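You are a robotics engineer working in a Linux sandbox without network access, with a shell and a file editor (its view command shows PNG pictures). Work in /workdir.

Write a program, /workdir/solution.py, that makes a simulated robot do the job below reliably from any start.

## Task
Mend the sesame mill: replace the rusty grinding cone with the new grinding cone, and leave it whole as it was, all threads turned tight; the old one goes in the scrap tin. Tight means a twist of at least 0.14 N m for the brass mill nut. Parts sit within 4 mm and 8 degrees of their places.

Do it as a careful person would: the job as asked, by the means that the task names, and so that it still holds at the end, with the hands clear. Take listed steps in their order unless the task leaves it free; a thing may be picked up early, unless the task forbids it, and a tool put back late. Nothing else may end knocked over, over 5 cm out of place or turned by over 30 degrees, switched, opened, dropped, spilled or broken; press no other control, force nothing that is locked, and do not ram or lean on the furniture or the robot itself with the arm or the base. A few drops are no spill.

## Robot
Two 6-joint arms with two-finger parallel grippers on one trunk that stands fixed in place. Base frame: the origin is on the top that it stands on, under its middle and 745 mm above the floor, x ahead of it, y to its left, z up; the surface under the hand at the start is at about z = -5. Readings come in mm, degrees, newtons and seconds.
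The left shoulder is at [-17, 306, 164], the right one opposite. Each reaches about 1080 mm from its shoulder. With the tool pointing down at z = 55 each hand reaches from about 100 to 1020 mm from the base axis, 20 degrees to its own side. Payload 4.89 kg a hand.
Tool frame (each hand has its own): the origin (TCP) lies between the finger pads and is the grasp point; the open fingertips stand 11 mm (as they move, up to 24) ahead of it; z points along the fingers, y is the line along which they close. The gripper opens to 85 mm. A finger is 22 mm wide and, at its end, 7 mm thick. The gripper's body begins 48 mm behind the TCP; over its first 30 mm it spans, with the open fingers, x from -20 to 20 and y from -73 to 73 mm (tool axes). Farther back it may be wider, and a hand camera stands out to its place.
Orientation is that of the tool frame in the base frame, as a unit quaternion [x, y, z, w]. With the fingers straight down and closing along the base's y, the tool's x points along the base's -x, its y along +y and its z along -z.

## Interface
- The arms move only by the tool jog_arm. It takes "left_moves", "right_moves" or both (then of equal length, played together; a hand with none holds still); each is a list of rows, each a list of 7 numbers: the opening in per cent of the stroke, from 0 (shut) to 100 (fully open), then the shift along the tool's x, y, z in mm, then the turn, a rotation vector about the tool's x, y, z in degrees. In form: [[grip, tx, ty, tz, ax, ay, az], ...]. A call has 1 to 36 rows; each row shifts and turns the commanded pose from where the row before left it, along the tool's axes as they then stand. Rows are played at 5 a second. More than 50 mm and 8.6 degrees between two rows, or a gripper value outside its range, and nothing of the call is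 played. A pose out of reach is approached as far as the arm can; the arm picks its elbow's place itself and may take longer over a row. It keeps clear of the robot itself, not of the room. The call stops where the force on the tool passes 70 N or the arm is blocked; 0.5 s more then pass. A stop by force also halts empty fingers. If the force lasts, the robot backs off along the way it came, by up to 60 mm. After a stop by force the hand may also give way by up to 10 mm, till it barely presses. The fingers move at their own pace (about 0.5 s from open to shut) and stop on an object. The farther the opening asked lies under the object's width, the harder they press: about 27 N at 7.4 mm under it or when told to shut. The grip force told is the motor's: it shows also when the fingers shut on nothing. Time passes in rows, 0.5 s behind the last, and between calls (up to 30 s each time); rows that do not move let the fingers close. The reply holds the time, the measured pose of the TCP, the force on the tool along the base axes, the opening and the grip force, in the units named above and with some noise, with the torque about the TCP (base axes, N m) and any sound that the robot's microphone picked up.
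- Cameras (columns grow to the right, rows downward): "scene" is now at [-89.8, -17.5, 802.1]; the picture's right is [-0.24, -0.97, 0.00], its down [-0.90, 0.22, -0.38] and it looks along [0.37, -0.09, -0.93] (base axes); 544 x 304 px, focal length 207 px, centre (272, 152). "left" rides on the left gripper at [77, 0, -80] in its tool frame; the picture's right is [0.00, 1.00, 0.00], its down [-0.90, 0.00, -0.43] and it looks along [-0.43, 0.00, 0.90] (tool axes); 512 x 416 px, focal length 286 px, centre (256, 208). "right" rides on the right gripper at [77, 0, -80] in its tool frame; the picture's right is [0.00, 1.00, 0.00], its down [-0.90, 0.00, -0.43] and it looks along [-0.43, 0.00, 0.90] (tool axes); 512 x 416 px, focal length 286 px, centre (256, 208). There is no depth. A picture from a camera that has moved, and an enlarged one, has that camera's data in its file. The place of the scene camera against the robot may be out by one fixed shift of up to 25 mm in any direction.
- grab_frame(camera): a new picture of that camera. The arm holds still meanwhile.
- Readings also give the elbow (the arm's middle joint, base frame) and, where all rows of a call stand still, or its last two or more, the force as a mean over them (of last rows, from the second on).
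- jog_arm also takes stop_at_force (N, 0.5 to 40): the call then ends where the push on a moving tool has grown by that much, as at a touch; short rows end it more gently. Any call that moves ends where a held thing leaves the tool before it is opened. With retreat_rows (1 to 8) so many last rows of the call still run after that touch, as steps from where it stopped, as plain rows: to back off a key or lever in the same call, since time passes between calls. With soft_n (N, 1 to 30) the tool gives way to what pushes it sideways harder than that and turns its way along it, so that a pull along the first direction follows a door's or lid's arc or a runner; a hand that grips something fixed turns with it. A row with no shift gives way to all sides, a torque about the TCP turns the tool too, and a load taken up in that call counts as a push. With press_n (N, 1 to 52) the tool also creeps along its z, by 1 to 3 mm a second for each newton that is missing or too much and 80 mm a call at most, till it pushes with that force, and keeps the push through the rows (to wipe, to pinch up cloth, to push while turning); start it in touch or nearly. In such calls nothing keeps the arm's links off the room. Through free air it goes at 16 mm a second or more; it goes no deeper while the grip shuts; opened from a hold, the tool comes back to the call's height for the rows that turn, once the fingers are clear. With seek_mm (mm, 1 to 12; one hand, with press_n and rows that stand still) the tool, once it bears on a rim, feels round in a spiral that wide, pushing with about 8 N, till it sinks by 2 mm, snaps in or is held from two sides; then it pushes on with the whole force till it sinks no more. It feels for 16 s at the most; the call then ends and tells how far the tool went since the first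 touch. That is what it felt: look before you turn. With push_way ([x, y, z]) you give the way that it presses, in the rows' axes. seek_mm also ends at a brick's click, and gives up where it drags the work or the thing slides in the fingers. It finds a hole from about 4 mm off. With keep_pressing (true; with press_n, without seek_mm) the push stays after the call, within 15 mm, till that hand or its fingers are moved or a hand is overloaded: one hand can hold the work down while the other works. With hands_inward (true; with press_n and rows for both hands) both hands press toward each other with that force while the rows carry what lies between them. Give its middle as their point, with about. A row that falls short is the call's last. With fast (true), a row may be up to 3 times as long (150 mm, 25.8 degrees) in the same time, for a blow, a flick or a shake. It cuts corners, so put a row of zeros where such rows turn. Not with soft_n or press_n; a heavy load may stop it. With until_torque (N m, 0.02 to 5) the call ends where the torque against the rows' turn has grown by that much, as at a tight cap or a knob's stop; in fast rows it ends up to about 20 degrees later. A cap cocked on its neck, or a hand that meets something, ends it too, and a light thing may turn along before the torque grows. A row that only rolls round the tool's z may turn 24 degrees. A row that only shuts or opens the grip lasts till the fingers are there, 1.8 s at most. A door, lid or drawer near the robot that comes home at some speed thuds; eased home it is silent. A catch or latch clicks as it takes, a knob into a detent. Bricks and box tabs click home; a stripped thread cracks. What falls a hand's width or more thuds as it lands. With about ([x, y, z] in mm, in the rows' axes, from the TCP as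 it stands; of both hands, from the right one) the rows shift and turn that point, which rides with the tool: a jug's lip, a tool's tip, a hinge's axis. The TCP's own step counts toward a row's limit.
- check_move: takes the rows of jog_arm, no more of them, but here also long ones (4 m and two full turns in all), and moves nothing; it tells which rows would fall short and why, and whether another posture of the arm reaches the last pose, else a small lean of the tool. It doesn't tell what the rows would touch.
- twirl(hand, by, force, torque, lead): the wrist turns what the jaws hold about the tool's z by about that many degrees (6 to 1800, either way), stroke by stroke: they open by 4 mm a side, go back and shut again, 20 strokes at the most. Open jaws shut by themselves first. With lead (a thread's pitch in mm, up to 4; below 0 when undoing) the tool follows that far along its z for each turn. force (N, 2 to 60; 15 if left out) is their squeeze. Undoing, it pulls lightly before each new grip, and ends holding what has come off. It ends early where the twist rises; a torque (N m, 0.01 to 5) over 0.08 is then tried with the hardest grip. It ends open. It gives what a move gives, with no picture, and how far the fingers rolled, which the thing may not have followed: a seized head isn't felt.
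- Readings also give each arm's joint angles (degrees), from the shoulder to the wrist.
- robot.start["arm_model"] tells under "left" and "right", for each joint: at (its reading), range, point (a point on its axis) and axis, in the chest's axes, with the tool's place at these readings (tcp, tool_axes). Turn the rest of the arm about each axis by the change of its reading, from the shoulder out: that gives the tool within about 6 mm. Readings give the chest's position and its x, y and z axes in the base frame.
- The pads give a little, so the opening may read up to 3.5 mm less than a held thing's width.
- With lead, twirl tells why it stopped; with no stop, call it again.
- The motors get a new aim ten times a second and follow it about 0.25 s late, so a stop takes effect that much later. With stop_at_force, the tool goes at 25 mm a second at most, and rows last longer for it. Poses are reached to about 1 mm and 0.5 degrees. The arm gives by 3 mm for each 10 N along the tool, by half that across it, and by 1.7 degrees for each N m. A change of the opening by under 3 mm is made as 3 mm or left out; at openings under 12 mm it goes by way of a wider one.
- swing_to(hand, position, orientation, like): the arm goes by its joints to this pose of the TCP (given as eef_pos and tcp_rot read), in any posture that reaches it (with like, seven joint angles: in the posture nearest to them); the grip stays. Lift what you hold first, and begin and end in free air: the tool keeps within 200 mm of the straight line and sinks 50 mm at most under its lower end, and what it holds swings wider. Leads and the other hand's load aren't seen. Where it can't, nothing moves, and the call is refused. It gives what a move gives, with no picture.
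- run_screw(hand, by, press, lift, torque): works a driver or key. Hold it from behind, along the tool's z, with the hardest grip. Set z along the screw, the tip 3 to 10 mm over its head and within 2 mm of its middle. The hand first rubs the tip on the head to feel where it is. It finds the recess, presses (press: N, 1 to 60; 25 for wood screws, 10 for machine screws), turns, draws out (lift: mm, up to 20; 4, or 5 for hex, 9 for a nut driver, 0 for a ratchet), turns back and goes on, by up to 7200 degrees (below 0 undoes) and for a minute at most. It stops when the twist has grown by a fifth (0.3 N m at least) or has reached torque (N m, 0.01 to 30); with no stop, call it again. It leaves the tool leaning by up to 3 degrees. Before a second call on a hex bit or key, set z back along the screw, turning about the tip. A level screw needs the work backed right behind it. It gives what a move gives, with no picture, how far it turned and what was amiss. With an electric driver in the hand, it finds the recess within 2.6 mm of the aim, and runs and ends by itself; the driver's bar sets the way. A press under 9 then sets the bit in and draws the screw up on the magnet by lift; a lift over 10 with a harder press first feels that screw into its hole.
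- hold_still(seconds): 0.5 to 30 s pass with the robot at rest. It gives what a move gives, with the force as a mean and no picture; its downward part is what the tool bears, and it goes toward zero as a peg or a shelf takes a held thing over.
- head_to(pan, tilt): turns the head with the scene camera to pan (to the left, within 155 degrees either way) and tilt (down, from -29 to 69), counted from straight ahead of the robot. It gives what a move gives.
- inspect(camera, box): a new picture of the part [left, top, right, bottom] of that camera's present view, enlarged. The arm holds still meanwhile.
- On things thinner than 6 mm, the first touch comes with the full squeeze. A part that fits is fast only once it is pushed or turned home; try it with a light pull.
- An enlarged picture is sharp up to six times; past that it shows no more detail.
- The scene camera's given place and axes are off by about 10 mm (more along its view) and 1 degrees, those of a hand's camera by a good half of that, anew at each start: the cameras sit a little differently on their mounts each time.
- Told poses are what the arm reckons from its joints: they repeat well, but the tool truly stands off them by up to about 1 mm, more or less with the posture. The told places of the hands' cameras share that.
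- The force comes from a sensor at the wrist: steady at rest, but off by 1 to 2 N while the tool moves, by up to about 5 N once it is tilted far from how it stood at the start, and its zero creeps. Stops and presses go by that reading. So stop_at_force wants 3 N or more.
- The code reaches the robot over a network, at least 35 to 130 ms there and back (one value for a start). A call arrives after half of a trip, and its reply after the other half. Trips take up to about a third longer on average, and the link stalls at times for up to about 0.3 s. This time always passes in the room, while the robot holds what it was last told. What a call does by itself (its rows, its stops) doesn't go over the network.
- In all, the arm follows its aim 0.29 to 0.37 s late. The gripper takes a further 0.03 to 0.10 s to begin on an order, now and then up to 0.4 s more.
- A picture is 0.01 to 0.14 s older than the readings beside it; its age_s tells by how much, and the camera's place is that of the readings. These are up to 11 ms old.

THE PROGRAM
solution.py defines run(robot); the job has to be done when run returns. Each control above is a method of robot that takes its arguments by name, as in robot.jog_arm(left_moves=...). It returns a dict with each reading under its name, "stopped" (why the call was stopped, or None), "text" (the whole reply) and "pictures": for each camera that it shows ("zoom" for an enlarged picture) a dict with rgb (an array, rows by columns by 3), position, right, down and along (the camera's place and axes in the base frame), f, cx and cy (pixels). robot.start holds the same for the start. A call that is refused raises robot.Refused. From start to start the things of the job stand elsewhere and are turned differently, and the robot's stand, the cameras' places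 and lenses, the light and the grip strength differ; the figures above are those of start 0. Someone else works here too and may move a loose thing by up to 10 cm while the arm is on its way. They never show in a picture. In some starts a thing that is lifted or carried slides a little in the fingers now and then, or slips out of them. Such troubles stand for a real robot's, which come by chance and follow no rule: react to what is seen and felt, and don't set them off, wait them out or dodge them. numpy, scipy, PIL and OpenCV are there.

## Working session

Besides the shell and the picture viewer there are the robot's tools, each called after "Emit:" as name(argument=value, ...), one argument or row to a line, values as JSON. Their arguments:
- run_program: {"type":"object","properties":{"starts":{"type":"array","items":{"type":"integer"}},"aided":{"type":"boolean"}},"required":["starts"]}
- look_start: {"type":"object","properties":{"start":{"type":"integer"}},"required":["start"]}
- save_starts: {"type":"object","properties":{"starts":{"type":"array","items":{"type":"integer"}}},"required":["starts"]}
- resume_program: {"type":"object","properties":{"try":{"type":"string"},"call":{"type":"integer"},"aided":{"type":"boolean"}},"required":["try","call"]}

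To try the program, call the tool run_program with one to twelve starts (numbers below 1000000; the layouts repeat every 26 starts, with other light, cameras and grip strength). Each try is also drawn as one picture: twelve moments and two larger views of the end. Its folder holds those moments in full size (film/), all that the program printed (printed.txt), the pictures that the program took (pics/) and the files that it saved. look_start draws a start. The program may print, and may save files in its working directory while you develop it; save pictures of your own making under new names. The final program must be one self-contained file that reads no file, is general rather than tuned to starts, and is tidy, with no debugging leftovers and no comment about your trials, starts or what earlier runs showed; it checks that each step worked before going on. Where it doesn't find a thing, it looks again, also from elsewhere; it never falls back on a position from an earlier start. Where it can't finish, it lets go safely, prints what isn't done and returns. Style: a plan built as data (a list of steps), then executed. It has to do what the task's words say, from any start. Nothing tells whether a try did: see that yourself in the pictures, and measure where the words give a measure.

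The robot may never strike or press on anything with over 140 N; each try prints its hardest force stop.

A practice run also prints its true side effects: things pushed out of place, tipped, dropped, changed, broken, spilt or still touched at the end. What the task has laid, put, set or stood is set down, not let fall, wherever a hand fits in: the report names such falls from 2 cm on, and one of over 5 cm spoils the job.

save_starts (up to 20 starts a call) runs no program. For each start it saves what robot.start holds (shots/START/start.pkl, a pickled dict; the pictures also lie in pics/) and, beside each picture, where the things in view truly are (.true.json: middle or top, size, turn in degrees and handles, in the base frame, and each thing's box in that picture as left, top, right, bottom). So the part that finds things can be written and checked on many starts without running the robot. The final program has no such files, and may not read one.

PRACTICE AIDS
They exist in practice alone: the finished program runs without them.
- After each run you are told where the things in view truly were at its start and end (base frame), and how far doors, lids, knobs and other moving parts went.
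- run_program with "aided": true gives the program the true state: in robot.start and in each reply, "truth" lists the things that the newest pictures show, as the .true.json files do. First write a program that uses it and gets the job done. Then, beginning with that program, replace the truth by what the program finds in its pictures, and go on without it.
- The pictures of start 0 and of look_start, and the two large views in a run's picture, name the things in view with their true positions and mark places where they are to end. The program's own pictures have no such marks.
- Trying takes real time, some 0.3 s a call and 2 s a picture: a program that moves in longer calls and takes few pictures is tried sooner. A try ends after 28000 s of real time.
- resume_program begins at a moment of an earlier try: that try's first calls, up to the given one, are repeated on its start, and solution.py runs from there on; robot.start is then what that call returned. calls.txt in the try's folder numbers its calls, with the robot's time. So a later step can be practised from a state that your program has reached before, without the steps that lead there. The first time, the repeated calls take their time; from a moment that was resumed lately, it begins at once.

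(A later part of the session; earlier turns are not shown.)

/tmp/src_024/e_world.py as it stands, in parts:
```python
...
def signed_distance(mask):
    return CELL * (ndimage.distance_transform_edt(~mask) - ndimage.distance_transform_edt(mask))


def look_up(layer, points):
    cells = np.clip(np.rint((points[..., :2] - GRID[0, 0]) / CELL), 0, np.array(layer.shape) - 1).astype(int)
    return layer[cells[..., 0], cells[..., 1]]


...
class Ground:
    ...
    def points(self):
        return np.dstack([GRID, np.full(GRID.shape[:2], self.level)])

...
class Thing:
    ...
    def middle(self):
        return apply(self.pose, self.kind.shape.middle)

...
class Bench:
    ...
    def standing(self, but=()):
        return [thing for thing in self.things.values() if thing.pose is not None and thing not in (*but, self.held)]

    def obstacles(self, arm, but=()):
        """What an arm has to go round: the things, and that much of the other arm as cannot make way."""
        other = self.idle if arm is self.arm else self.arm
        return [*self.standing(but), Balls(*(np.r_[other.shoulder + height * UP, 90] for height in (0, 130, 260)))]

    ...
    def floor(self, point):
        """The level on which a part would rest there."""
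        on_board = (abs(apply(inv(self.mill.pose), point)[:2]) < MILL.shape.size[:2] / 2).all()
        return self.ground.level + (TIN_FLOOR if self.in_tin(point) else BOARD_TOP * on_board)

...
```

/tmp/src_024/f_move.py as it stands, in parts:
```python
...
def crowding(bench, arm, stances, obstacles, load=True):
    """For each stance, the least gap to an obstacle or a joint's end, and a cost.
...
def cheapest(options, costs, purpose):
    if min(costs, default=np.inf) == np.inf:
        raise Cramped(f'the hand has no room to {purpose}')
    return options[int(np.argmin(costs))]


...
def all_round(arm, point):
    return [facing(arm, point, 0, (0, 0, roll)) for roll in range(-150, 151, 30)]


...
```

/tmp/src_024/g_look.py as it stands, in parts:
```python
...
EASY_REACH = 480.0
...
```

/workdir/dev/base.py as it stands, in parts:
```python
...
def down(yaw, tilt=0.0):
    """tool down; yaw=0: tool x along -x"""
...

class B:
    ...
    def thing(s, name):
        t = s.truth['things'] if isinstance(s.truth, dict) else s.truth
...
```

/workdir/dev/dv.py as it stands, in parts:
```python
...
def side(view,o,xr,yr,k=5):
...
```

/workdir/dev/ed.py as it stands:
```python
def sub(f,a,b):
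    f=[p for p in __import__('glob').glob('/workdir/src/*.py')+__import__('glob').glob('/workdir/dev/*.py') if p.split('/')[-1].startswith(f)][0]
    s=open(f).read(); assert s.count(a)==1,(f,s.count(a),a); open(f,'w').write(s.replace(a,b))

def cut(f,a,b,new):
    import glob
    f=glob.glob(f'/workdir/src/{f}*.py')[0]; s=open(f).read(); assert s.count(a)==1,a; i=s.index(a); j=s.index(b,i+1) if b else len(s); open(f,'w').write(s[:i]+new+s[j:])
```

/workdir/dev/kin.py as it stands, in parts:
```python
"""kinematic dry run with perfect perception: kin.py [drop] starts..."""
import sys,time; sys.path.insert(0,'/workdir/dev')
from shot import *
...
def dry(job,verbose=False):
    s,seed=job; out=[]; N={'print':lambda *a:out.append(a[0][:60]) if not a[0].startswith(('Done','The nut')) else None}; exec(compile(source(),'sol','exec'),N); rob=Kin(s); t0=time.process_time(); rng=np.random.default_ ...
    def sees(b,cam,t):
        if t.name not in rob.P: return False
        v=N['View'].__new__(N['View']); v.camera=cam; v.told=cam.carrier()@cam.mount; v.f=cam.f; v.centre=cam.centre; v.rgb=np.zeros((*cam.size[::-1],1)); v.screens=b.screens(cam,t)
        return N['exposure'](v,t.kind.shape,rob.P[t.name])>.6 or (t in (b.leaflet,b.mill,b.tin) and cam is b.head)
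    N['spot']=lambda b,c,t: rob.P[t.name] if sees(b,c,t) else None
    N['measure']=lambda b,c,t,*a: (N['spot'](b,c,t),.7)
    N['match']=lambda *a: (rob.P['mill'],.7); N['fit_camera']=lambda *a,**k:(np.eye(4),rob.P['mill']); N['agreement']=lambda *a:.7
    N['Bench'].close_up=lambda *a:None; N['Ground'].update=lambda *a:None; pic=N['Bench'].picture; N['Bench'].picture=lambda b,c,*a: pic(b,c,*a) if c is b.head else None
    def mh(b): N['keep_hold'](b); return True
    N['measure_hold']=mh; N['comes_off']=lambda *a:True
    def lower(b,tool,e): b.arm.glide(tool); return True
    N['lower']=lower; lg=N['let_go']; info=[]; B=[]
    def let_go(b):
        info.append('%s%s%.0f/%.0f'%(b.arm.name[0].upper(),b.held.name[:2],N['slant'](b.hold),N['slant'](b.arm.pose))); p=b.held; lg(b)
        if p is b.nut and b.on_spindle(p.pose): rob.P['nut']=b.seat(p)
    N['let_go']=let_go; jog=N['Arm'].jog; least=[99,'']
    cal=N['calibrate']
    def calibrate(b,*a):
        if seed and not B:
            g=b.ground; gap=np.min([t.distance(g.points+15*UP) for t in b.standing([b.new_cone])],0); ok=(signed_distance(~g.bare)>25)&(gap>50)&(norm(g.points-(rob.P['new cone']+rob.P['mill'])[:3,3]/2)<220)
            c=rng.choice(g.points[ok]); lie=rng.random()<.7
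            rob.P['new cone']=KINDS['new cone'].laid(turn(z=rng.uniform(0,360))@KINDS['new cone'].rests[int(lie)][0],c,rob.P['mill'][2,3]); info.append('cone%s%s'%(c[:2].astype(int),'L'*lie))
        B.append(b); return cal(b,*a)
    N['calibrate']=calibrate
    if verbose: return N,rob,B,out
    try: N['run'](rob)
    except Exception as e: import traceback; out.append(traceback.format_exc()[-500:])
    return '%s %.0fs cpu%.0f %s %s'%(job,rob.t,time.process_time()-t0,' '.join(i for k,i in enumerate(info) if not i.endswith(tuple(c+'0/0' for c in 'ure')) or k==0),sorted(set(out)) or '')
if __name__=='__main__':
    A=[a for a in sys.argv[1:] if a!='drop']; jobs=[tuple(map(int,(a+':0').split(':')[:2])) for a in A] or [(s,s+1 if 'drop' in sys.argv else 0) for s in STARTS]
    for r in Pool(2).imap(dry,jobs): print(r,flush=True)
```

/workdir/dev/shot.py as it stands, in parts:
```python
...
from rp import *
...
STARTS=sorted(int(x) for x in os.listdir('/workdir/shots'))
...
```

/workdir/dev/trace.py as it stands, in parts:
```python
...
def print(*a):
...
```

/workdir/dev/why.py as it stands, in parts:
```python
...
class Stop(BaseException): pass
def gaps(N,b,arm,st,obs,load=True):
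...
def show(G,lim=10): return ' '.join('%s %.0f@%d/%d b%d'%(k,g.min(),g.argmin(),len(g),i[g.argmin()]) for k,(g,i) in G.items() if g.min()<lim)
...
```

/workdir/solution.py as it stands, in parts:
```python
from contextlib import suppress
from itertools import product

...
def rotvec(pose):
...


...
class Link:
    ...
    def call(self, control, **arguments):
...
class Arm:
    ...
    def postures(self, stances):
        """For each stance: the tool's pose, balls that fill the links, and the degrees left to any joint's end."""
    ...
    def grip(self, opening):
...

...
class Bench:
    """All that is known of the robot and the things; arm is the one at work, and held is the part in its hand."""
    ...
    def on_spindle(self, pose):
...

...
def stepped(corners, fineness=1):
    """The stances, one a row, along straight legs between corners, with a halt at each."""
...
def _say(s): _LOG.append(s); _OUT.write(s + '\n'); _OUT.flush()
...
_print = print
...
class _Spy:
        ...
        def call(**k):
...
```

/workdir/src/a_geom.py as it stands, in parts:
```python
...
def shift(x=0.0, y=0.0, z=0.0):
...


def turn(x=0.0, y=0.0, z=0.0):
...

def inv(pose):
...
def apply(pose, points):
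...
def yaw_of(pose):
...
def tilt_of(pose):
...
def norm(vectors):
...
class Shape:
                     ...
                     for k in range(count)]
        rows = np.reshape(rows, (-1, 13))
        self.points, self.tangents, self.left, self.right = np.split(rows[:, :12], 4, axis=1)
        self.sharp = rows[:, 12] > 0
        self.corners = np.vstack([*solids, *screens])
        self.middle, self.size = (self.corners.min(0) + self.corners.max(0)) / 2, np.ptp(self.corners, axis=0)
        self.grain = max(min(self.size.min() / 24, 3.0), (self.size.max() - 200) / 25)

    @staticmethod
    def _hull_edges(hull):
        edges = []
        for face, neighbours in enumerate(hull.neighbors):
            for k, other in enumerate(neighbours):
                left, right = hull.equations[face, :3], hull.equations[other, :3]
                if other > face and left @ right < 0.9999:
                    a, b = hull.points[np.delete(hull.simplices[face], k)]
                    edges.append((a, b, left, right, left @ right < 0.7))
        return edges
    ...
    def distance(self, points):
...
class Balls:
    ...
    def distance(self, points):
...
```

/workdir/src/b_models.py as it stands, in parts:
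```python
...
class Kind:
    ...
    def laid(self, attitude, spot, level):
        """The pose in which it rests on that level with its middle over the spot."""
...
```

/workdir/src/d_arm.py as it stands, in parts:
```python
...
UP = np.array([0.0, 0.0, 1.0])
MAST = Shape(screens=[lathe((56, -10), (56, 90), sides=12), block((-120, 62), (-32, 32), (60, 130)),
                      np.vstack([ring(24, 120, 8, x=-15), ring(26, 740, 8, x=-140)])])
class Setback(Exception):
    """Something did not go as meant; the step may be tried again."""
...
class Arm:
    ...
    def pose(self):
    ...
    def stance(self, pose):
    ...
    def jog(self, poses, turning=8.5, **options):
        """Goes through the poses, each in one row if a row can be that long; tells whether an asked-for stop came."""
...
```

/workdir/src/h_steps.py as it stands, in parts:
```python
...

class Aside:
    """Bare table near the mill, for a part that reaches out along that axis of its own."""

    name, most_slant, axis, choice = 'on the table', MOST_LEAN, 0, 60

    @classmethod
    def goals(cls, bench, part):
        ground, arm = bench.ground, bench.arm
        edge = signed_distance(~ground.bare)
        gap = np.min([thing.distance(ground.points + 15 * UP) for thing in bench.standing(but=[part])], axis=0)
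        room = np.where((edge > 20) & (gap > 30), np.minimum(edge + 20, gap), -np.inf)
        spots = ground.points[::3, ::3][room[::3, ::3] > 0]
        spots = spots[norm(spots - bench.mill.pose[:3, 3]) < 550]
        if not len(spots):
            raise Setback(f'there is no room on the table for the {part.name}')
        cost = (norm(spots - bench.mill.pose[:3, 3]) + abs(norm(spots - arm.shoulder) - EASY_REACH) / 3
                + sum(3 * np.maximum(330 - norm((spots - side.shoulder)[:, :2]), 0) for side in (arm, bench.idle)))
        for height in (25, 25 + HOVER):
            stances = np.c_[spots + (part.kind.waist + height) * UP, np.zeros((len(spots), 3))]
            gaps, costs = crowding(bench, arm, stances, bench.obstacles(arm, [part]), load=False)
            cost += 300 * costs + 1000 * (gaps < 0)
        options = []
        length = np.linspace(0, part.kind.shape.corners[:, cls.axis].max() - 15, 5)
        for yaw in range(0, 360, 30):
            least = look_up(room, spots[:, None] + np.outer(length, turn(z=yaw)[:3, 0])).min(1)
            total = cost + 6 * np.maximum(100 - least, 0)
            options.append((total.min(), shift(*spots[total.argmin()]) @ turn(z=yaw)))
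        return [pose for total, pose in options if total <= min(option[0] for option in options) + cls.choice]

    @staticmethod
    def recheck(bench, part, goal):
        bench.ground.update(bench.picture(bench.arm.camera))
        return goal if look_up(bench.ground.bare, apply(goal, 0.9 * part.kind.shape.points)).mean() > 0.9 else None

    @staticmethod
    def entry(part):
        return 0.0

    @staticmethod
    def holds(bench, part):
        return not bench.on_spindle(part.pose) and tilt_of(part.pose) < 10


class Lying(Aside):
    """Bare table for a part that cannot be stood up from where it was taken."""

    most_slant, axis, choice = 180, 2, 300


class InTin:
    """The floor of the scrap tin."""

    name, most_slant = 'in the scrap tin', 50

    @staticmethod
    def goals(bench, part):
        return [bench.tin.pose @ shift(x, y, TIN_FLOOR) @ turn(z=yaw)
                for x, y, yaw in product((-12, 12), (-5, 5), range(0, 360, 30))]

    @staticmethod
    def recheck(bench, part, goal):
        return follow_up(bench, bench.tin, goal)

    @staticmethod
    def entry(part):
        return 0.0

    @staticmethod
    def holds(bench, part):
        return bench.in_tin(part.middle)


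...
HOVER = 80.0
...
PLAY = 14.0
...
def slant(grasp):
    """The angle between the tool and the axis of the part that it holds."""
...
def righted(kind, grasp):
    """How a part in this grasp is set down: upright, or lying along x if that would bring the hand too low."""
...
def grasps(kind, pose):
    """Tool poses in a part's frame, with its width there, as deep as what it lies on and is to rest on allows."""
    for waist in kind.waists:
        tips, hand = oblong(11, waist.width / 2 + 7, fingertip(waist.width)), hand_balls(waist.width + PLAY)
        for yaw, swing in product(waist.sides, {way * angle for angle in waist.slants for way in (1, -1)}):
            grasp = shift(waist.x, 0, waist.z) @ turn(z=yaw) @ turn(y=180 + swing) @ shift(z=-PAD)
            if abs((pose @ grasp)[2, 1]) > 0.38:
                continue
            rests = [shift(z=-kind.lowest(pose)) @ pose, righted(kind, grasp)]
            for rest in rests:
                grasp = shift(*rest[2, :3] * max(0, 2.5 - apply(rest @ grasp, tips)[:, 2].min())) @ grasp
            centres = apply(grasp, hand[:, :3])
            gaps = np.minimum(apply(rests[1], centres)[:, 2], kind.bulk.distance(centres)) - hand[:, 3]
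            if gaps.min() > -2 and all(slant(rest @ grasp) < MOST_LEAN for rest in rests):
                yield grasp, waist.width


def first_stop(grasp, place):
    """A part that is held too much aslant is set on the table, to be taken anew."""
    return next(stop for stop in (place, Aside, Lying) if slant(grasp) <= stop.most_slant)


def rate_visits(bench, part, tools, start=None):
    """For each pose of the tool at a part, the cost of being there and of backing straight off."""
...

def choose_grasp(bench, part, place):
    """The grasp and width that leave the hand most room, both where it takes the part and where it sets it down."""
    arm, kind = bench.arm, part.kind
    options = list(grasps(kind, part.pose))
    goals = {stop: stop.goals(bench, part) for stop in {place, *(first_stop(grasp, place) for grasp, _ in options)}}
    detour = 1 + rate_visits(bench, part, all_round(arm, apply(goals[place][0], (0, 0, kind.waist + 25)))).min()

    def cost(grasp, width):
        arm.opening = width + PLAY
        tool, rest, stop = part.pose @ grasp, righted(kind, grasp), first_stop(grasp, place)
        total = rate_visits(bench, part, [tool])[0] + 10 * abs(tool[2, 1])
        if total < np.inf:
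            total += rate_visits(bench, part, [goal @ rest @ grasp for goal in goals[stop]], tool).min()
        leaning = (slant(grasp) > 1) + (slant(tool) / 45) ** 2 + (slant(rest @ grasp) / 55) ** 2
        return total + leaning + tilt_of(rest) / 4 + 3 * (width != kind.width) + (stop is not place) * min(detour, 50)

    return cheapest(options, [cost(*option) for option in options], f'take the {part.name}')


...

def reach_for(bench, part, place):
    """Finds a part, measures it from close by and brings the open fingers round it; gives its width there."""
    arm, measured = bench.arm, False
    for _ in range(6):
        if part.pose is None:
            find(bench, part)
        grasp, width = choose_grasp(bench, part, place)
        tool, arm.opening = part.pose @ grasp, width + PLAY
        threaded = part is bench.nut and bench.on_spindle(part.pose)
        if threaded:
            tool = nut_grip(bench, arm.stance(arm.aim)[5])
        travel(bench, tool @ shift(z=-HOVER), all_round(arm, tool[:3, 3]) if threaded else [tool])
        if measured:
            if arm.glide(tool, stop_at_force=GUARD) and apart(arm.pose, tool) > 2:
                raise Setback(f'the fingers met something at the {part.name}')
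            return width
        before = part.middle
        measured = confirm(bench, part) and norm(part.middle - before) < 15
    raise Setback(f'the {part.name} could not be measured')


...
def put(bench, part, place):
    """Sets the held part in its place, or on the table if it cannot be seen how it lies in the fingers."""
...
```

```bash
cd /workdir && python - <<'E'
import sys; sys.path.insert(0,'/workdir/dev')
from ed import *
s=open('dev/kin.py').read(); i=s.index("        if seed and not B:"); j=s.index("        B.append(b)")
s=s[:i]+s[j:]
s=s.replace("    if verbose:","""    put=N['put']; count=[rng.integers(6) if seed else -1]
    def putter(b,part,place):
        count[0]-=1
        if count[0]==-1:
            g=b.ground; gap=np.min([t.distance(g.points+15*UP) for t in b.standing([part])],0); gap=np.minimum(gap,MAST.distance(g.points+15*UP)); gap=np.where(signed_distance(~g.bare)>5,gap,0)
            while True:
                c=rng.choice(g.points[(gap>10)&(norm(g.points-(rob.P['new cone']+rob.P['mill']+rob.P['scrap tin'])[:3,3]/3)<280)]); r=rng.integers(len(part.kind.rests))
                p=part.kind.laid(turn(z=rng.uniform(0,360))@part.kind.rests[r][0],c,b.floor(c))
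                if look_up(gap,apply(p,part.kind.shape.points)).min()>3: break
            rob.P[part.name]=p; rob.held=None; b.arm.jog([b.arm.aim]); info.append('<%s%s r%d>'%(part.name[:3],c[:2].astype(int),r))
        return put(b,part,place)
    N['put']=putter
    if verbose:""")
s=s.replace("[(s,s+1 if 'drop' in sys.argv else 0) for s in STARTS]","[(s,s+1+int(os.environ.get('SEED',0)) if 'drop' in sys.argv else 0) for s in STARTS if s!=26]")
s=s.replace("tuple(c+'0/0' for c in 'ure')) or k==0","tuple(c+x for c in 'ure' for x in ('0/0','0/4'))) or k==0")
open('dev/kin.py','w').write(s)
E
OMP_NUM_THREADS=1 timeout 570 python dev/kin.py drop
```

```text
(0, 1) 216s cpu19 Lnu0/0 <rus[130 115] r0> Lne15/15 ['Setback: the rusty cone has slipped out of the fingers.']
(1, 2) 256s cpu16 Lnu0/0 <nut[ 10 155] r2> ['Not done: set the nut on the spindle; turn the nut tight; ta', 'Setback: the nut has slipped out of the fingers.', 'Setback: the nut is nowhere to be seen.']
(2, 3) 330s cpu36 Lnu0/0 <cra[ 270 -235] r2> Lcr90/0 Lcr90/0 Lcr90/0 Lcr90/0 Lcr90/0 Lcr90/0 Lcr90/0 Lcr90/0 Lcr90/0 Lcr90/0 Lcr90/0 Lcr90/0 Lcr90/0 Lcr90/0 Lcr90/0 Lcr90/0 ['Not done: fit the crank; set the nut on the spindle; turn th', 'Setback: the crank has slipped out of the fingers.', 'Setback: the crank is not seen on the mill.']
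(3, 4) 316s cpu19 Lnu0/0 Lru15/15 <cra[ 15 125] r3> ['Not done: fit the crank; set the nut on the spindle; turn th', 'Setback: the crank could not be measured.', 'Setback: the crank has slipped out of the fingers.']
(4, 5) 185s cpu17 Lnu0/0 <cra[ 375 -200] r0> ['Setback: the crank has slipped out of the fingers.']
(5, 6) 222s cpu20 Lnu0/0 <rus[ 330 -310] r2> Lru75/75 ['Setback: the rusty cone has slipped out of the fingers.']
(6, 7) 371s cpu42 Lnu0/0 <nut[250 -55] r2> Lnu120/30 Lnu105/15 Lnu105/15 Lnu105/15 Lnu105/15 Lnu105/15 Lnu105/15 Lnu105/15 Lnu105/15 Lnu105/15 Lnu105/15 Lnu105/15 Lnu105/15 Lnu105/15 Lnu105/15 Lnu105/15 ['Not done: set the nut on the spindle; turn the nut tight; ta', 'Setback: the nut has slipped out of the fingers.', 'Setback: the nut is not seen on the mill.']
(7, 8) 218s cpu17 Rnu0/0 Rru15/15 <cra[ 320 -105] r2> Rcr60/60 ['Setback: the crank has slipped out of the fingers.']
(8, 9) 202s cpu18 Lnu0/0 <rus[470 -25] r3> Lru45/45 ['Setback: the rusty cone has slipped out of the fingers.']
(9, 10) 213s cpu20 Lnu0/0 <cra[450   0] r1> Lcr30/30 ['Setback: the crank has slipped out of the fingers.']
(10, 11) 91s cpu8 <nut[415 -30] r1> ['Not done: unscrew the nut and lay it aside; lift off the cra', 'Setback: the hand has no room to take the nut.', 'Setback: the nut has slipped out of the fingers.']
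(11, 12) 208s cpu18 Rnu0/0 Rru15/15 <new[ 280 -180] r3> Rne45/45 ['Setback: the new cone has slipped out of the fingers.']
(12, 13) 277s cpu23 Rnu0/0 <nut[435 -95] r2> Rnu150/60 Rnu90/0 Rnu60/60 ['Setback: the nut has slipped out of the fingers.']
(13, 14) 207s cpu20 <nut[ 325 -260] r1> Lnu90/0 Lnu45/45 ['Setback: the nut has slipped out of the fingers.']
(14, 15) 244s cpu21 Rnu0/0 Rru15/15 <nut[270 -65] r2> Rnu150/60 Rnu60/60 ['Setback: the nut has slipped out of the fingers.']
(15, 16) 207s cpu20 Rnu0/0 Rru15/15 <new[265 -90] r4> Rne30/30 ['Setback: the new cone has slipped out of the fingers.']
(16, 17) 229s cpu17 Lnu0/0 <cra[185 165] r2> Lcr60/60 ['Setback: the crank has slipped out of the fingers.']
(17, 18) 293s cpu26 Lne90/9 Lne45/45 <new[ 300 -205] r1> Lne105/5 Lne60/60 ['Setback: the new cone has slipped out of the fingers.']
(18, 19) 233s cpu21 Lnu0/0 <new[ 450 -115] r4> Lne45/45 ['Setback: the new cone has slipped out of the fingers.']
(19, 20) 188s cpu16 Rnu0/0 Rru15/15 <nut[205 -10] r0> ['Setback: the nut has slipped out of the fingers.']
(20, 21) 198s cpu17 Rnu0/0 <cra[405  45] r1> Rcr60/60 ['Setback: the crank has slipped out of the fingers.']
(21, 22) 199s cpu20 Lnu0/0 <cra[ 310 -110] r0> Lcr15/15 ['Setback: the crank has slipped out of the fingers.']
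(22, 23) 216s cpu19 <nut[315 -70] r1> Rnu45/45 Rne15/15 ['Setback: the nut has slipped out of the fingers.']
(23, 24) 196s cpu18 Lnu0/0 <rus[280 -25] r1> Lru45/45 ['Setback: the rusty cone has slipped out of the fingers.']
(24, 25) 218s cpu20 Lnu0/0 <new[395 -45] r1> Lne45/45 ['Setback: the new cone has slipped out of the fingers.']
(25, 26) 218s cpu20 Lnu0/0 <nut[ 335 -185] r1> Lnu75/75 ['Setback: the nut has slipped out of the fingers.']
(29, 30) 225s cpu16 <nut[105 175] r1> Lnu75/75 Lru15/15 ['Setback: the nut has slipped out of the fingers.']
(33, 34) 187s cpu15 <nut[345 -75] r0> Rru15/15 ['Setback: the nut has slipped out of the fingers.']
(38, 39) 201s cpu16 Rnu0/0 <nut[200 -20] r0> ['Setback: the nut has slipped out of the fingers.']
(39, 40) 196s cpu16 Lnu0/0 <new[ 290 -115] r0> ['Setback: the new cone has slipped out of the fingers.']
(40, 41) 233s cpu18 Rnu0/0 Rru15/15 <new[ 290 -215] r1> Rne60/60 ['Setback: the new cone has slipped out of the fingers.']
(41, 42) 198s cpu17 <nut[ 355 -200] r1> Rnu60/60 Rru15/15 ['Setback: the nut has slipped out of the fingers.']
(42, 43) 239s cpu18 Lnu0/0 <new[105 200] r3> Lne30/30 ['Setback: the new cone has slipped out of the fingers.']
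(43, 44) 236s cpu20 Lne105/5 Lne60/60 <rus[ 445 -145] r0> ['Setback: the rusty cone has slipped out of the fingers.']
(46, 47) 189s cpu16 <nut[405   0] r0> ['Setback: the nut has slipped out of the fingers.']
(48, 49) 247s cpu20 <nut[ 100 -280] r2> Rnu120/30 Rnu60/60 Rne15/15 ['Setback: the nut has slipped out of the fingers.']
(52, 53) 216s cpu17 Lnu0/0 Lne15/15 <new[250 160] r0> ['Setback: the new cone has slipped out of the fingers.']
(64, 65) 175s cpu8 Rnu0/0 <cra[ 170 -245] r3> ['Not done: lift off the crank and lay it aside; put the rusty', 'Setback: the crank has slipped out of the fingers.', 'Setback: the crank is nowhere to be seen.']
(69, 70) 263s cpu22 Lne60/60 <rus[ 290 -270] r1> Lru75/75 ['Setback: the rusty cone has slipped out of the fingers.']
(95, 96) 339s cpu32 Rnu0/0 Rru15/15 <cra[ 300 -100] r3> Rcr135/45 Rcr105/15 Rcr105/15 Rcr105/15 Rcr105/15 Rcr105/15 Rcr105/15 Rcr105/15 Rcr105/15 Rcr105/15 Rcr105/15 Rcr105/15 Rcr105/15 Rcr105/15 Rcr105/15 Rcr105/15 ['Not done: fit the crank; set the nut on the spindle; turn th', 'Setback: the crank has slipped out of the fingers.', 'Setback: the crank is not seen on the mill.']
(121, 122) 221s cpu19 Lne30/30 <cra[ 405 -115] r0> ['Setback: the crank has slipped out of the fingers.']
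(147, 148) 247s cpu21 <new[ 280 -260] r2> Lne90/10 Lne60/60 ['Setback: the new cone has slipped out of the fingers.']
(173, 174) 198s cpu18 Lnu0/0 <rus[ 390 -135] r0> ['Setback: the rusty cone has slipped out of the fingers.']
```

```bash
cd /workdir && cat > dev/why2.py <<'E'
import sys; sys.path.insert(0,'/workdir/dev')
from why import *
def go(job):
    N,rob,B,out=dry(job,True); o=[]
    def pr(a):
        if a.startswith('Setback') and 'slipped' not in a: o.append(f'{job} {a}'); raise Stop()
    N['print']=pr; cur=[]; mp=N['take']
    def take(b,p,pl): cur.append((p,pl)); return mp(b,p,pl)
    N['take']=take
    try: N['run'](rob)
    except Stop: pass
    b=B[0]; part,place=cur[-1]; part.pose=rob.P[part.name]; arm=b.arm
    o.append(str({t.name:np.r_[t.middle[:2],yaw_of(t.pose)].astype(int).tolist() for t in b.standing()})+arm.name)
    goals=N['Aside'].goals(b,part); o.append(str({tuple(g[:2,3].astype(int).tolist()) for g in goals}))
    for g,w in N['grasps'](part.kind,part.pose):
        tool=part.pose@g; arm.opening=w+14; rest=N['righted'](part.kind,g)
        st=np.array([arm.stance(tool@shift(z=-80)),arm.stance(tool)]); r=N['rate_visits'](b,part,[x@rest@g for x in goals],tool); G=gaps(N,b,arm,st,b.obstacles(arm,[part]),False)
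        if min(v[0].min() for v in G.values())>-20: o.append('  w%d slant %.0f tool %.0f %s c%.1f %s | %.0f c%.1f'%(w,slant(g),slant(tool),st[1,3:],N['rate_visits'](b,part,[tool])[0],show(G,0),tilt_of(rest),r.min()))
    return '\n'.join(o)
for r in Pool(2).imap(go,[tuple(map(int,(a+':0').split(':')[:2])) for a in sys.argv[1:]]): print(r)
E
OMP_NUM_THREADS=1 python dev/why2.py 2:3 6:7 95:96 10:11
```

```text
(2, 3) Setback: the crank is not seen on the mill.
{'mill': [159, 80, -110], 'scrap tin': [73, -162, -119], 'leaflet': [454, 146, -94], 'nut': [314, 215, -149], 'crank': [333, -285, 119], 'rusty cone': [83, -153, -118], 'new cone': [158, 79, 70]}left
{(345, -235), (345, -250), (330, -235)}
  w23 slant 90 tool 0 [-0. -0. 91.] c0.7  | 90 c0.8
  w23 slant 120 tool 30 [  6.  29. 103.] c4.9 leaflet -1@1/2 b22 | 90 c1.1
  w23 slant 105 tool 15 [ 2. 15. 96.] c0.8  | 90 c0.9
  w23 slant 105 tool 15 [  2.  15. -84.] c1.4  | 90 c0.8
  w23 slant 75 tool 15 [  1. -15. -95.] c1.5  | 0 cinf
  w23 slant 120 tool 30 [  6.  29. -77.] c5.4 leaflet -1@1/2 b22 | 90 c1.1
  w23 slant 90 tool 0 [ -0.  -0. -89.] c1.3  | 90 c0.8
  w23 slant 60 tool 30 [   5.  -30. -101.] cinf arm -17@0/2 b46 | 0 cinf
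(6, 7) Setback: the nut is not seen on the mill.
{'mill': [187, 80, -163], 'scrap tin': [120, -186, -52], 'leaflet': [429, 206, -104], 'nut': [353, -265, 5], 'crank': [146, 67, -162], 'rusty cone': [116, -173, 157], 'new cone': [187, 79, 107]}left
{(345, -265)}
  w30 slant 120 tool 30 [-14. -27. -62.] c1.0  | 90 c0.9
  w30 slant 105 tool 15 [ -7. -13. -60.] c0.8  | 90 c0.8
  w30 slant 90 tool 0 [ -0.  -0. -56.] c1.1  | 90 c1.0
  w30 slant 45 tool 45 [ 35.  30. -36.] cinf leaflet -7@1/2 b19 | 0 c3.3
  w30 slant 135 tool 45 [-19. -41. -62.] c2.5 table -1@1/2 b47 | 90 c2.4
  w30 slant 135 tool 45 [-19. -41. 118.] c2.4  | 90 c1.7
  w30 slant 45 tool 45 [ 35.  30. 144.] cinf leaflet -7@1/2 b19 table -1@1/2 b47 | 0 c2.3
  w30 slant 60 tool 30 [ 21.  22. 136.] c3.1  | 0 cinf
  w30 slant 75 tool 15 [  9.  12. 129.] cinf leaflet -8@1/2 b21 | 0 cinf
  w30 slant 90 tool 0 [ -0.  -0. 124.] c1.7  | 90 c1.0
  w30 slant 105 tool 15 [ -7. -13. 120.] c1.3  | 90 c0.7
  w30 slant 120 tool 30 [-14. -27. 118.] c1.4  | 90 c0.8
(95, 96) Setback: the crank is not seen on the mill.
{'mill': [159, 195, -29], 'scrap tin': [150, -190, -107], 'leaflet': [391, 272, -105], 'nut': [255, -25, -119], 'crank': [418, -42, -149], 'rusty cone': [158, -179, -76], 'new cone': [158, 194, -118]}right
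{(420, -70), (360, -85), (375, -70), (360, -115)}
  w23 slant 135 tool 45 [19. 42. 63.] c1.0  | 90 c3.9
  w23 slant 105 tool 15 [ 1. 15. 85.] c0.9  | 90 c1.2
  w23 slant 75 tool 15 [  3. -15. 101.] cinf leaflet -9@1/2 b47 | 0 c20.3
  w23 slant 120 tool 30 [ 7. 29. 75.] c0.8  | 90 c1.4
  w23 slant 90 tool 0 [-0.  0. 93.] c1.8  | 90 c1.1
  w23 slant 90 tool 0 [ -0.   0. -87.] c1.4  | 90 c1.4
  w23 slant 120 tool 30 [   7.   29. -105.] c1.4  | 90 c2.2
  w23 slant 105 tool 15 [  1.  15. -95.] c1.3  | 90 c1.4
  w23 slant 135 tool 45 [  19.   42. -117.] c1.9 table -0@1/2 b47 | 90 c5.6
(10, 11) Setback: the hand has no room to take the nut.
{'mill': [160, 127, -115], 'scrap tin': [82, -166, -66], 'leaflet': [399, 215, -83], 'nut': [415, -30, -18], 'crank': [142, 89, -114], 'rusty cone': [160, 127, -114], 'new cone': [312, -80, 105]}left
{(300, -205)}
  w30 slant 45 tool 45 [ 44.  10. -10.] cinf leaflet -13@1/2 b33 | 0 c4.7
  w30 slant 30 tool 60 [59. 12. -7.] cinf leaflet -8@1/2 b33 | 0 c1.6
  w30 slant 45 tool 45 [ 44.  10. 170.] cinf leaflet -13@1/2 b41 joint -11@0/2 b0 table -1@1/2 b47 | 0 c2.5
  w30 slant 60 tool 30 [ 29.   8. 166.] cinf leaflet -19@1/2 b23 joint -4@0/2 b0 | 0 cinf
```

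```bash
cd /workdir && cat > /tmp/e13.py <<'E'
import sys; sys.path.insert(0,'/workdir/dev')
from ed import *
cut('h_steps','class Aside:','    @staticmethod\n    def recheck','''class Aside:
    """Bare table near the mill."""

    name, most_slant, choice = 'on the table', 20, 60

    @classmethod
    def goals(cls, bench, part):
        """Poses at the handiest spots, well apart from each other, with room for the part to reach out along x."""
        ground, arm = bench.ground, bench.arm
        edge = signed_distance(~ground.bare)
        gap = np.min([thing.distance(ground.points + 15 * UP) for thing in bench.standing(but=[part])], axis=0)
        room = np.where((edge > 20) & (gap > 30), np.minimum(edge + 20, gap), -np.inf)
        spots = ground.points[::3, ::3][room[::3, ::3] > 0]
        spots = spots[norm(spots - bench.mill.pose[:3, 3]) < 550]
        if not len(spots):
            raise Setback(f'there is no room on the table for the {part.name}')
        cost = (norm(spots - bench.mill.pose[:3, 3]) + abs(norm(spots - arm.shoulder) - EASY_REACH) / 3
                + sum(3 * np.maximum(330 - norm((spots - side.shoulder)[:, :2]), 0) for side in (arm, bench.idle)))
        for height in (25, 25 + HOVER):
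            stances = np.c_[spots + (part.kind.waist + height) * UP, np.zeros((len(spots), 3))]
            gaps, costs = crowding(bench, arm, stances, bench.obstacles(arm, [part]), load=False)
            cost += 300 * costs + 1000 * (gaps < 0)
        options = []
        length = np.linspace(0, cls.extent(part.kind.shape) - 15, 5)
        for yaw in range(0, 360, 30):
            least = look_up(room, spots[:, None] + np.outer(length, turn(z=yaw)[:3, 0])).min(1)
            totals = cost + 6 * np.maximum(100 - least, 0)
            for _ in range(6):
                best = spots[totals.argmin()]
                options.append((totals.min(), shift(*best) @ turn(z=yaw)))
                totals[norm(spots - best) < 80] = np.inf
        limit = min(total for total, _ in options) + cls.choice
        return [pose for total, pose in options if total <= limit]

    @staticmethod
    def extent(shape):
        return shape.corners[:, 0].max()

''')
cut('h_steps','class Lying','class InTin','''class Interim(Aside):
    """Bare table anywhere, for a part that is held aslant; it is laid down if it cannot be stood up that way."""

    most_slant, choice = 180, 450

    @staticmethod
    def extent(shape):
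        return shape.corners.max()


''')
sub('h_steps','(place, Aside, Lying)','(place, Interim)')
cut('h_steps','def choose_grasp','def reach_for','''def rate_carry(bench, part, pose, grasp, goals):
    """The cost of taking a part from a pose with this grasp, and of setting it down at the best of the goals."""
    tool, rest = pose @ grasp, righted(part.kind, grasp)
    cost = rate_visits(bench, part, [tool])[0]
    if cost < np.inf:
        cost += rate_visits(bench, part, [goal @ rest @ grasp for goal in goals], tool).min()
    leaning = (slant(grasp) > 1) + (slant(tool) / 45) ** 2 + (slant(rest @ grasp) / 55) ** 2
    return cost + leaning + 10 * abs(tool[2, 1]) + tilt_of(rest) / 4


def choose_grasp(bench, part, place):
    """The grasp and width that leave the hand most room, both where it takes the part and where it sets it down."""
    arm, kind = bench.arm, part.kind
    options, costs = list(grasps(kind, part.pose)), []
    goals = {stop: stop.goals(bench, part) for stop in (place, Interim)}
    detour = 1 + rate_visits(bench, part, all_round(arm, apply(goals[place][0], (0, 0, kind.waist + 25)))).min()
    for grasp, width in options:
        arm.opening, stop = width + PLAY, first_stop(grasp, place)
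        cost = 3 * (width != kind.width) + (stop is not place) * min(detour, 50)
        if cost < min(costs, default=np.inf):
            cost += rate_carry(bench, part, part.pose, grasp, goals[stop])
        costs.append(cost)
    return cheapest(options, costs, f'take the {part.name}')


def choose_goal(bench, part, place, rest):
    """The goal with most room for the hand, and for standing the part up later if it comes to lie."""
    goals = place.goals(bench, part)
    costs = rate_visits(bench, part, [goal @ rest @ inv(bench.hold) for goal in goals])
    if tilt_of(rest):
        later = [rate_visits(bench, part, [goal @ rest @ grasp for goal in goals])
                 + rate_visits(bench, part, [goal @ grasp for goal in goals]).min()
                 for grasp, _ in grasps(part.kind, rest) if 20 < slant(grasp) < 70]
        costs += np.min([np.full(len(goals), 50), *later], axis=0)
    return cheapest(goals, costs, f'set the {part.name} down')


''')
sub('h_steps','''    return next(stop for stop in (place, Interim) if slant(grasp) <= stop.most_slant)''','''    return place if slant(grasp) <= place.most_slant else Interim''')
sub('h_steps',"for yaw, swing in product(waist.sides, {way * angle for angle in waist.slants for way in (1, -1)}):","swings = sorted({way * angle for angle in waist.slants for way in (1, -1)}, key=abs)\n        for swing, yaw in product(swings, waist.sides):")
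sub('why2',"N['Aside']","N['Interim']")
E
python /tmp/e13.py; sed -i "s/sorted(set(out)) or ''/sorted(o[:45] for o in set(out) if 'slipped' not in o) or ''/" dev/kin.py; OMP_NUM_THREADS=1 timeout 570 python dev/kin.py 2:3 6:7 95:96 12:13 13:14 5 0 69 147 43
```

```text
(2, 3) 243s cpu26 Lnu0/0 <cra[ 270 -235] r2> Lcr75/75 Lcr15/15 
(6, 7) 274s cpu33 Lnu0/0 <nut[250 -55] r2> Lnu120/30 Lnu60/60 
(95, 96) 268s cpu27 Rnu0/0 Rru15/15 <cra[290 -10] r3> Rcr135/45 Rcr75/75 Rcr15/15 
(12, 13) 255s cpu32 Rnu0/0 <nut[435 -95] r2> Rnu150/60 Rnu60/60 
(13, 14) 207s cpu27 <nut[ 325 -260] r1> Lnu90/0 Lnu45/45 
(5, 0) 180s cpu22 Lnu0/0 
(0, 0) 204s cpu24 Lnu0/0 Lne15/15 
(69, 0) 218s cpu24 Lne60/60 
(147, 0) 231s cpu27 Lne90/10 Lne60/60 
(43, 0) 228s cpu25 Lne120/20 Lne60/60 
```

```bash
cd /workdir && cat > /tmp/e14.py <<'E'
import sys; sys.path.insert(0,'/workdir/dev')
from ed import *
sub('a_geom','from itertools','from functools import lru_cache\nfrom itertools')
sub('h_steps','goals = {stop: stop.goals(bench, part) for stop in (place, Interim)}','goals = lru_cache(lambda stop: stop.goals(bench, part))')
sub('h_steps','apply(goals[place][0]','apply(goals(place)[0]')
sub('h_steps','goals[stop])','goals(stop))')
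sub('h_steps','''    if tilt_of(rest):
        later''','''    if place is Interim:
        later''')
sub('h_steps',"if 20 < slant(grasp) < 70]","if (20 < slant(grasp) < 70 if tilt_of(rest) else slant(grasp) < 1)]")
sub('h_steps',"and for standing the part up later if it comes to lie.","now and when it takes the part anew.")
E
python /tmp/e14.py; cat build.py; cat > dev/inject.py <<'E'


# ---- development only: drops on purpose
_rng = None; _seen = set(); _B = []; _SEED = 1; _P = {'nut': .55, 'crank': .55, 'rusty cone': .3, 'new cone': .3}
_init = Bench.__init__
def _bench(s, robot):
    global _rng
    _init(s, robot); _B.append(s); _rng = np.random.default_rng(int(np.asarray(robot.start['pictures']['scene']['rgb'])[::9, ::9].sum()) + _SEED)
Bench.__init__ = _bench
_follow = follow
def follow(arm, corners):
    b = _B[0]
    if b.held and arm is b.arm and corners is not None:
        key = b.held.name, b.new_cone.pose is not None and b.on_spindle(b.new_cone.pose)
        if key not in _seen:
            _seen.add(key)
            if _rng.random() < _P[b.held.name]:
                poses = list(arm.postures(stepped(corners))[0])[1:]; k = int(_rng.integers(1, max(2, len(poses) - 2)))
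                way = [arm.aim, *poses[:k + 2]]; steps = [inv(a) @ c for a, c in zip(way, way[1:])]
                rows = [np.r_[0 if i < k else (arm.width + 12) / .85, s[:3, 3], rotvec(s)].round(4).tolist() for i, s in enumerate(steps)]
                b.link.call('jog_arm', **{f'{arm.name}_moves': rows}); arm.aim = arm.pose; arm.grip(0)
                _print('DROP', b.held.name, way[k][:3, 3].round()); _say('## DROP %s' % b.held.name)
                raise Setback('left the tool')
    _follow(arm, corners)
E
python build.py dev/inject.py; tail -32 solution.py | head -12
```

```text
import glob, re, sys
parts=[]
for f in sorted(glob.glob('/workdir/src/*.py')):
    s=open(f).read()
    s=re.sub(r'^from [a-z]_\w+ import \*\n\n','',s)
    parts.append(s.strip('\n'))
out='\n\n\n'.join(parts)+'\n'
if 'final' not in sys.argv: out+=open('/workdir/dev/trace.py').read()
for extra in sys.argv[1:]:
    if extra.endswith('.py'): out+=open(extra).read()
open('/workdir/solution.py','w').write(out)
compile(out,'solution.py','exec'); print(out.count('\n'),'lines')
1934 lines
_run = run
def run(robot):
    global _OUT
    _OUT = open('log.txt', 'w'); spy = _Spy(robot); t0 = _time.process_time()
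    try: _run(spy)
    except Exception: print(_tb.format_exc())
    finally:
        _pk.dump(spy.rec, open('rec.pkl', 'wb')); print('calls', spy.n, 'cpu %.0f' % (_time.process_time() - t0))


# ---- development only: drops on purpose
_rng = None; _seen = set(); _B = []; _SEED = 1; _P = {'nut': .55, 'crank': .55, 'rusty cone': .3, 'new cone': .3}
```

Emit:
run_program(
  starts=[1,2,4,6,7,8,9,10],
  aided=true,
)

```text
start 1: the program ran to its end; ended at 624 s after 354 calls; force stops 0; side effects: none; picture: runs/025_start1/film.png
truly, at the start (base frame, mm): sesame mill middle [243.0, 110.0, 97.0], turned -32.0 degrees; new grinding cone middle [273.0, -101.0, 47.0], turned 35.0 degrees; mill crank middle [280.0, 87.0, 185.0], turned -32.0 degrees; brass mill nut middle [243.0, 110.0, 189.0], turned -32.0 degrees; rusty grinding cone middle [244.0, 110.0, 130.0], turned -32.0 degrees; scrap tin top [25.0, -173.0, 1.0], turned -93.0 degrees; sesame mill leaflet middle [486.0, 325.0, 130.0], turned -93.0 degrees
truly, at the end (base frame, mm): sesame mill middle [243.0, 110.0, 97.0], turned -32.0 degrees; new grinding cone middle [243.0, 110.0, 130.0], turned 58.0 degrees; mill crank middle [281.0, 87.0, 185.0], turned -32.0 degrees; brass mill nut middle [243.0, 110.0, 189.0], turned -5.0 degrees; rusty grinding cone middle [29.0, -186.0, 51.0], turned -63.0 degrees; scrap tin top [25.0, -173.0, 1.0], turned -93.0 degrees; sesame mill leaflet middle [486.0, 325.0, 130.0], turned -93.0 degrees
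DROP crank [404. -39. 134.]
Setback: left the tool.
DROP nut [ 373. -184.  208.]
Setback: left the tool.
The nut is tight: 0.24 N m.
calls 354 cpu 114

start 2: the program ran to its end; ended at 696 s after 372 calls; force stops 0; side effects: none; picture: runs/025_start2/film.png
truly, at the start (base frame, mm): sesame mill middle [159.0, 80.0, 96.0], turned -110.0 degrees; new grinding cone middle [292.0, -113.0, 47.0], turned 59.0 degrees; mill crank middle [144.0, 39.0, 184.0], turned -110.0 degrees; brass mill nut middle [159.0, 80.0, 189.0], turned -110.0 degrees; rusty grinding cone middle [159.0, 80.0, 130.0], turned -110.0 degrees; scrap tin top [73.0, -162.0, 1.0], turned -119.0 degrees; sesame mill leaflet middle [480.0, 145.0, 129.0], turned -94.0 degrees; shed crock middle [554.0, -545.0, 73.0], turned -91.0 degrees
truly, at the end (base frame, mm): sesame mill middle [159.0, 80.0, 96.0], turned -110.0 degrees; new grinding cone middle [159.0, 80.0, 130.0], turned 160.0 degrees; mill crank middle [145.0, 39.0, 184.0], turned -110.0 degrees; brass mill nut middle [159.0, 80.0, 189.0], turned -95.0 degrees; rusty grinding cone middle [70.0, -174.0, 51.0], turned -149.0 degrees; scrap tin top [73.0, -162.0, 1.0], turned -119.0 degrees; sesame mill leaflet middle [480.0, 145.0, 129.0], turned -94.0 degrees
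DROP new cone [ 291. -113.  200.]
Setback: left the tool.
The nut is tight: 0.23 N m.
calls 372 cpu 124

start 4: the program ran to its end; ended at 865 s after 463 calls; force stops 0; side effects: none; picture: runs/025_start4/film.png
truly, at the start (base frame, mm): sesame mill middle [278.0, 78.0, 92.0], turned -74.0 degrees; new grinding cone middle [272.0, -105.0, 42.0], turned -3.0 degrees; mill crank middle [290.0, 36.0, 180.0], turned -74.0 degrees; brass mill nut middle [278.0, 78.0, 184.0], turned -74.0 degrees; rusty grinding cone middle [278.0, 78.0, 125.0], turned -74.0 degrees; scrap tin top [61.0, -162.0, -4.0], turned -103.0 degrees; sesame mill leaflet middle [485.0, 443.0, 125.0], turned -78.0 degrees
truly, at the end (base frame, mm): sesame mill middle [278.0, 78.0, 92.0], turned -74.0 degrees; new grinding cone middle [278.0, 78.0, 126.0], turned -164.0 degrees; mill crank middle [291.0, 36.0, 180.0], turned -74.0 degrees; brass mill nut middle [278.0, 78.0, 184.0], turned -79.0 degrees; rusty grinding cone middle [63.0, -175.0, 46.0], turned -102.0 degrees; scrap tin top [61.0, -162.0, -4.0], turned -103.0 degrees
DROP nut [415.   4. 229.]
Setback: left the tool.
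DROP new cone [ 272. -105.  159.]
Setback: left the tool.
Setback: stopped in row 25 (left hand): the arm was blocked; the commanded pose is now the measured one.
DROP crank [ 424. -115.  200.]
Setback: left the tool.
DROP nut [525. -55.  98.]
Setback: left the tool.
Setback: the fingers did not close on the nut as they should.
The nut is tight: 0.22 N m.
calls 463 cpu 181

start 6: the program ran to its end; ended at 998 s after 544 calls; force stops 0; side effects: mill nut on the floor; mill cone worn was dropped, not set down; mill nut was dropped, not set down; mill crank was dropped, not set down; picture: runs/025_start6/film.png
truly, at the start (base frame, mm): sesame mill middle [187.0, 80.0, 98.0], turned -163.0 degrees; new grinding cone middle [309.0, -111.0, 49.0], turned 102.0 degrees; mill crank middle [145.0, 67.0, 187.0], turned -163.0 degrees; brass mill nut middle [187.0, 80.0, 191.0], turned -163.0 degrees; rusty grinding cone middle [187.0, 80.0, 132.0], turned -163.0 degrees; scrap tin top [120.0, -186.0, 3.0], turned -53.0 degrees; sesame mill leaflet middle [454.0, 200.0, 132.0], turned -104.0 degrees
truly, at the end (base frame, mm): sesame mill middle [187.0, 80.0, 98.0], turned -163.0 degrees; new grinding cone middle [186.0, 80.0, 132.0], turned 108.0 degrees; mill crank middle [145.0, 67.0, 187.0], turned -162.0 degrees; rusty grinding cone middle [126.0, -196.0, 53.0], turned 6.0 degrees; scrap tin top [116.0, -190.0, 3.0], turned -54.0 degrees; sesame mill leaflet middle [458.0, 198.0, 132.0], turned -105.0 degrees; scrap tin middle [116.0, -190.0, 14.0], turned -54.0 degrees
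Setback: stopped in row 4 (left hand): the held thing left the tool; the commanded pose is now the measured one.
DROP nut [187.  80. 340.]
Setback: left the tool.
DROP crank [ 360. -295.  130.]
Setback: left the tool.
DROP rusty cone [168. -11. 263.]
Setback: left the tool.
Setback: stopped in row 28 (left hand): the held thing left the tool; the commanded pose is now the measured one.
DROP new cone [ 309. -111.  164.]
Setback: left the tool.
DROP crank [ 273. -100.  206.]
Setback: left the tool.
Setback: stopped in row 4 (left hand): the held thing left the tool; the commanded pose is now the measured one.
Setback: stopped in row 4 (left hand): the held thing left the tool; the commanded pose is now the measured one.
DROP nut [395. 319. 270.]
Setback: left the tool.
Setback: stopped in row 5 (left hand): the held thing left the tool; the commanded pose is now the measured one.
Setback: the nut is nowhere to be seen.
Not done: set the nut on the spindle; turn the nut tight; take the hand away.
calls 544 cpu 330

start 7: the program ran to its end; ended at 293 s after 149 calls; force stops 0; side effects: none; picture: runs/025_start7/film.png
truly, at the start (base frame, mm): sesame mill middle [206.0, 224.0, 92.0], turned -145.0 degrees; new grinding cone middle [191.0, -120.0, 42.0], turned 10.0 degrees; mill crank middle [171.0, 198.0, 180.0], turned -145.0 degrees; brass mill nut middle [206.0, 224.0, 184.0], turned -145.0 degrees; rusty grinding cone middle [206.0, 224.0, 125.0], turned -145.0 degrees; scrap tin top [48.0, -158.0, -4.0], turned -64.0 degrees; sesame mill leaflet middle [444.0, 242.0, 125.0], turned -95.0 degrees
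truly, at the end (base frame, mm): sesame mill middle [206.0, 224.0, 92.0], turned -145.0 degrees; new grinding cone middle [191.0, -120.0, 42.0], turned 10.0 degrees; mill crank middle [172.0, 199.0, 180.0], turned -145.0 degrees; brass mill nut middle [188.0, 207.0, 120.0], turned -62.0 degrees; rusty grinding cone middle [207.0, 224.0, 125.0], turned -145.0 degrees; scrap tin top [48.0, -158.0, -4.0], turned -64.0 degrees; sesame mill leaflet middle [444.0, 242.0, 125.0], turned -95.0 degrees
DROP nut [211. 173. 248.]
Setback: left the tool.
Setback: the hand has no room to take the nut.
Setback: the hand has no room to take the nut.
Setback: the hand has no room to take the nut.
Setback: the hand has no room to take the nut.
Not done: unscrew the nut and lay it aside; lift off the crank and lay it aside; put the r
calls 149 cpu 68

start 8: the program ran to its end; ended at 308 s after 149 calls; force stops 0; side effects: none; picture: runs/025_start8/film.png
truly, at the start (base frame, mm): sesame mill middle [211.0, 135.0, 92.0], turned -117.0 degrees; new grinding cone middle [307.0, -50.0, 43.0], turned 75.0 degrees; mill crank middle [191.0, 96.0, 180.0], turned -117.0 degrees; brass mill nut middle [211.0, 135.0, 185.0], turned -117.0 degrees; rusty grinding cone middle [211.0, 135.0, 126.0], turned -117.0 degrees; scrap tin top [209.0, -226.0, -3.0], turned -80.0 degrees; sesame mill leaflet middle [547.0, 276.0, 125.0], turned -90.0 degrees
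truly, at the end (base frame, mm): sesame mill middle [211.0, 135.0, 92.0], turned -117.0 degrees; new grinding cone middle [307.0, -50.0, 43.0], turned 75.0 degrees; mill crank middle [191.0, 96.0, 180.0], turned -117.0 degrees; brass mill nut middle [365.0, 284.0, 6.0], turned 180.0 degrees; rusty grinding cone middle [211.0, 135.0, 126.0], turned -117.0 degrees; scrap tin top [209.0, -226.0, -3.0], turned -80.0 degrees; sesame mill leaflet middle [547.0, 276.0, 125.0], turned -90.0 degrees
DROP nut [324.  31. 206.]
Setback: left the tool.
Setback: the fingers met something at the nut.
Setback: the fingers met something at the nut.
Setback: the fingers met something at the nut.
Setback: the fingers met something at the nut.
Not done: unscrew the nut and lay it aside; lift off the crank and lay it aside; put the r
calls 149 cpu 62

start 9: the program ran to its end; ended at 877 s after 427 calls; force stops 0; side effects: none; picture: runs/025_start9/film.png
truly, at the start (base frame, mm): sesame mill middle [234.0, 130.0, 93.0], turned -107.0 degrees; new grinding cone middle [256.0, -69.0, 43.0], turned 142.0 degrees; mill crank middle [221.0, 89.0, 181.0], turned -107.0 degrees; brass mill nut middle [234.0, 130.0, 185.0], turned -107.0 degrees; rusty grinding cone middle [234.0, 130.0, 126.0], turned -107.0 degrees; scrap tin top [122.0, -147.0, -3.0], turned -113.0 degrees; sesame mill leaflet middle [479.0, 391.0, 126.0], turned -82.0 degrees
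truly, at the end (base frame, mm): sesame mill middle [234.0, 130.0, 93.0], turned -107.0 degrees; new grinding cone middle [234.0, 130.0, 126.0], turned -108.0 degrees; mill crank middle [221.0, 88.0, 181.0], turned -108.0 degrees; brass mill nut middle [234.0, 130.0, 185.0], turned -85.0 degrees; rusty grinding cone middle [123.0, -163.0, 47.0], turned -143.0 degrees; scrap tin top [123.0, -149.0, -3.0], turned -113.0 degrees
Setback: stopped in row 5 (left hand): the held thing left the tool; the commanded pose is now the measured one.
DROP nut [435.  19. 200.]
Setback: left the tool.
DROP crank [307.  30. 240.]
Setback: left the tool.
DROP crank [384. -59. 147.]
Setback: left the tool.
Setback: stopped in row 1 (left hand): the arm was blocked (forearm on something outside); the commanded pose is now the measured one.
Setback: stopped in row 5 (left hand): the held thing left the tool; the commanded pose is now the measured one.
Setback: the fingers did not close on the crank as they should.
DROP nut [435.  19. 132.]
Setback: left the tool.
The nut is tight: 0.22 N m.
calls 427 cpu 219

start 10: the program ran to its end; ended at 763 s after 387 calls; force stops 0; side effects: none; picture: runs/025_start10/film.png
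truly, at the start (base frame, mm): sesame mill middle [160.0, 127.0, 98.0], turned -115.0 degrees; new grinding cone middle [312.0, -80.0, 48.0], turned 105.0 degrees; mill crank middle [142.0, 87.0, 186.0], turned -115.0 degrees; brass mill nut middle [160.0, 127.0, 190.0], turned -115.0 degrees; rusty grinding cone middle [160.0, 127.0, 131.0], turned -115.0 degrees; scrap tin top [82.0, -166.0, 2.0], turned -66.0 degrees; sesame mill leaflet middle [424.0, 219.0, 131.0], turned -83.0 degrees
truly, at the end (base frame, mm): sesame mill middle [160.0, 127.0, 98.0], turned -114.0 degrees; new grinding cone middle [160.0, 127.0, 131.0], turned 155.0 degrees; mill crank middle [142.0, 87.0, 186.0], turned -115.0 degrees; brass mill nut middle [160.0, 127.0, 190.0], turned -21.0 degrees; rusty grinding cone middle [83.0, -180.0, 52.0], turned -126.0 degrees; scrap tin top [82.0, -166.0, 2.0], turned -66.0 degrees; sesame mill leaflet middle [424.0, 219.0, 131.0], turned -83.0 degrees
DROP nut [370. -71. 169.]
Setback: left the tool.
DROP new cone [292. -54. 152.]
Setback: left the tool.
DROP crank [273. -95. 136.]
Setback: left the tool.
DROP nut [338. -96. 146.]
Setback: left the tool.
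The nut is tight: 0.23 N m.
calls 387 cpu 139
```

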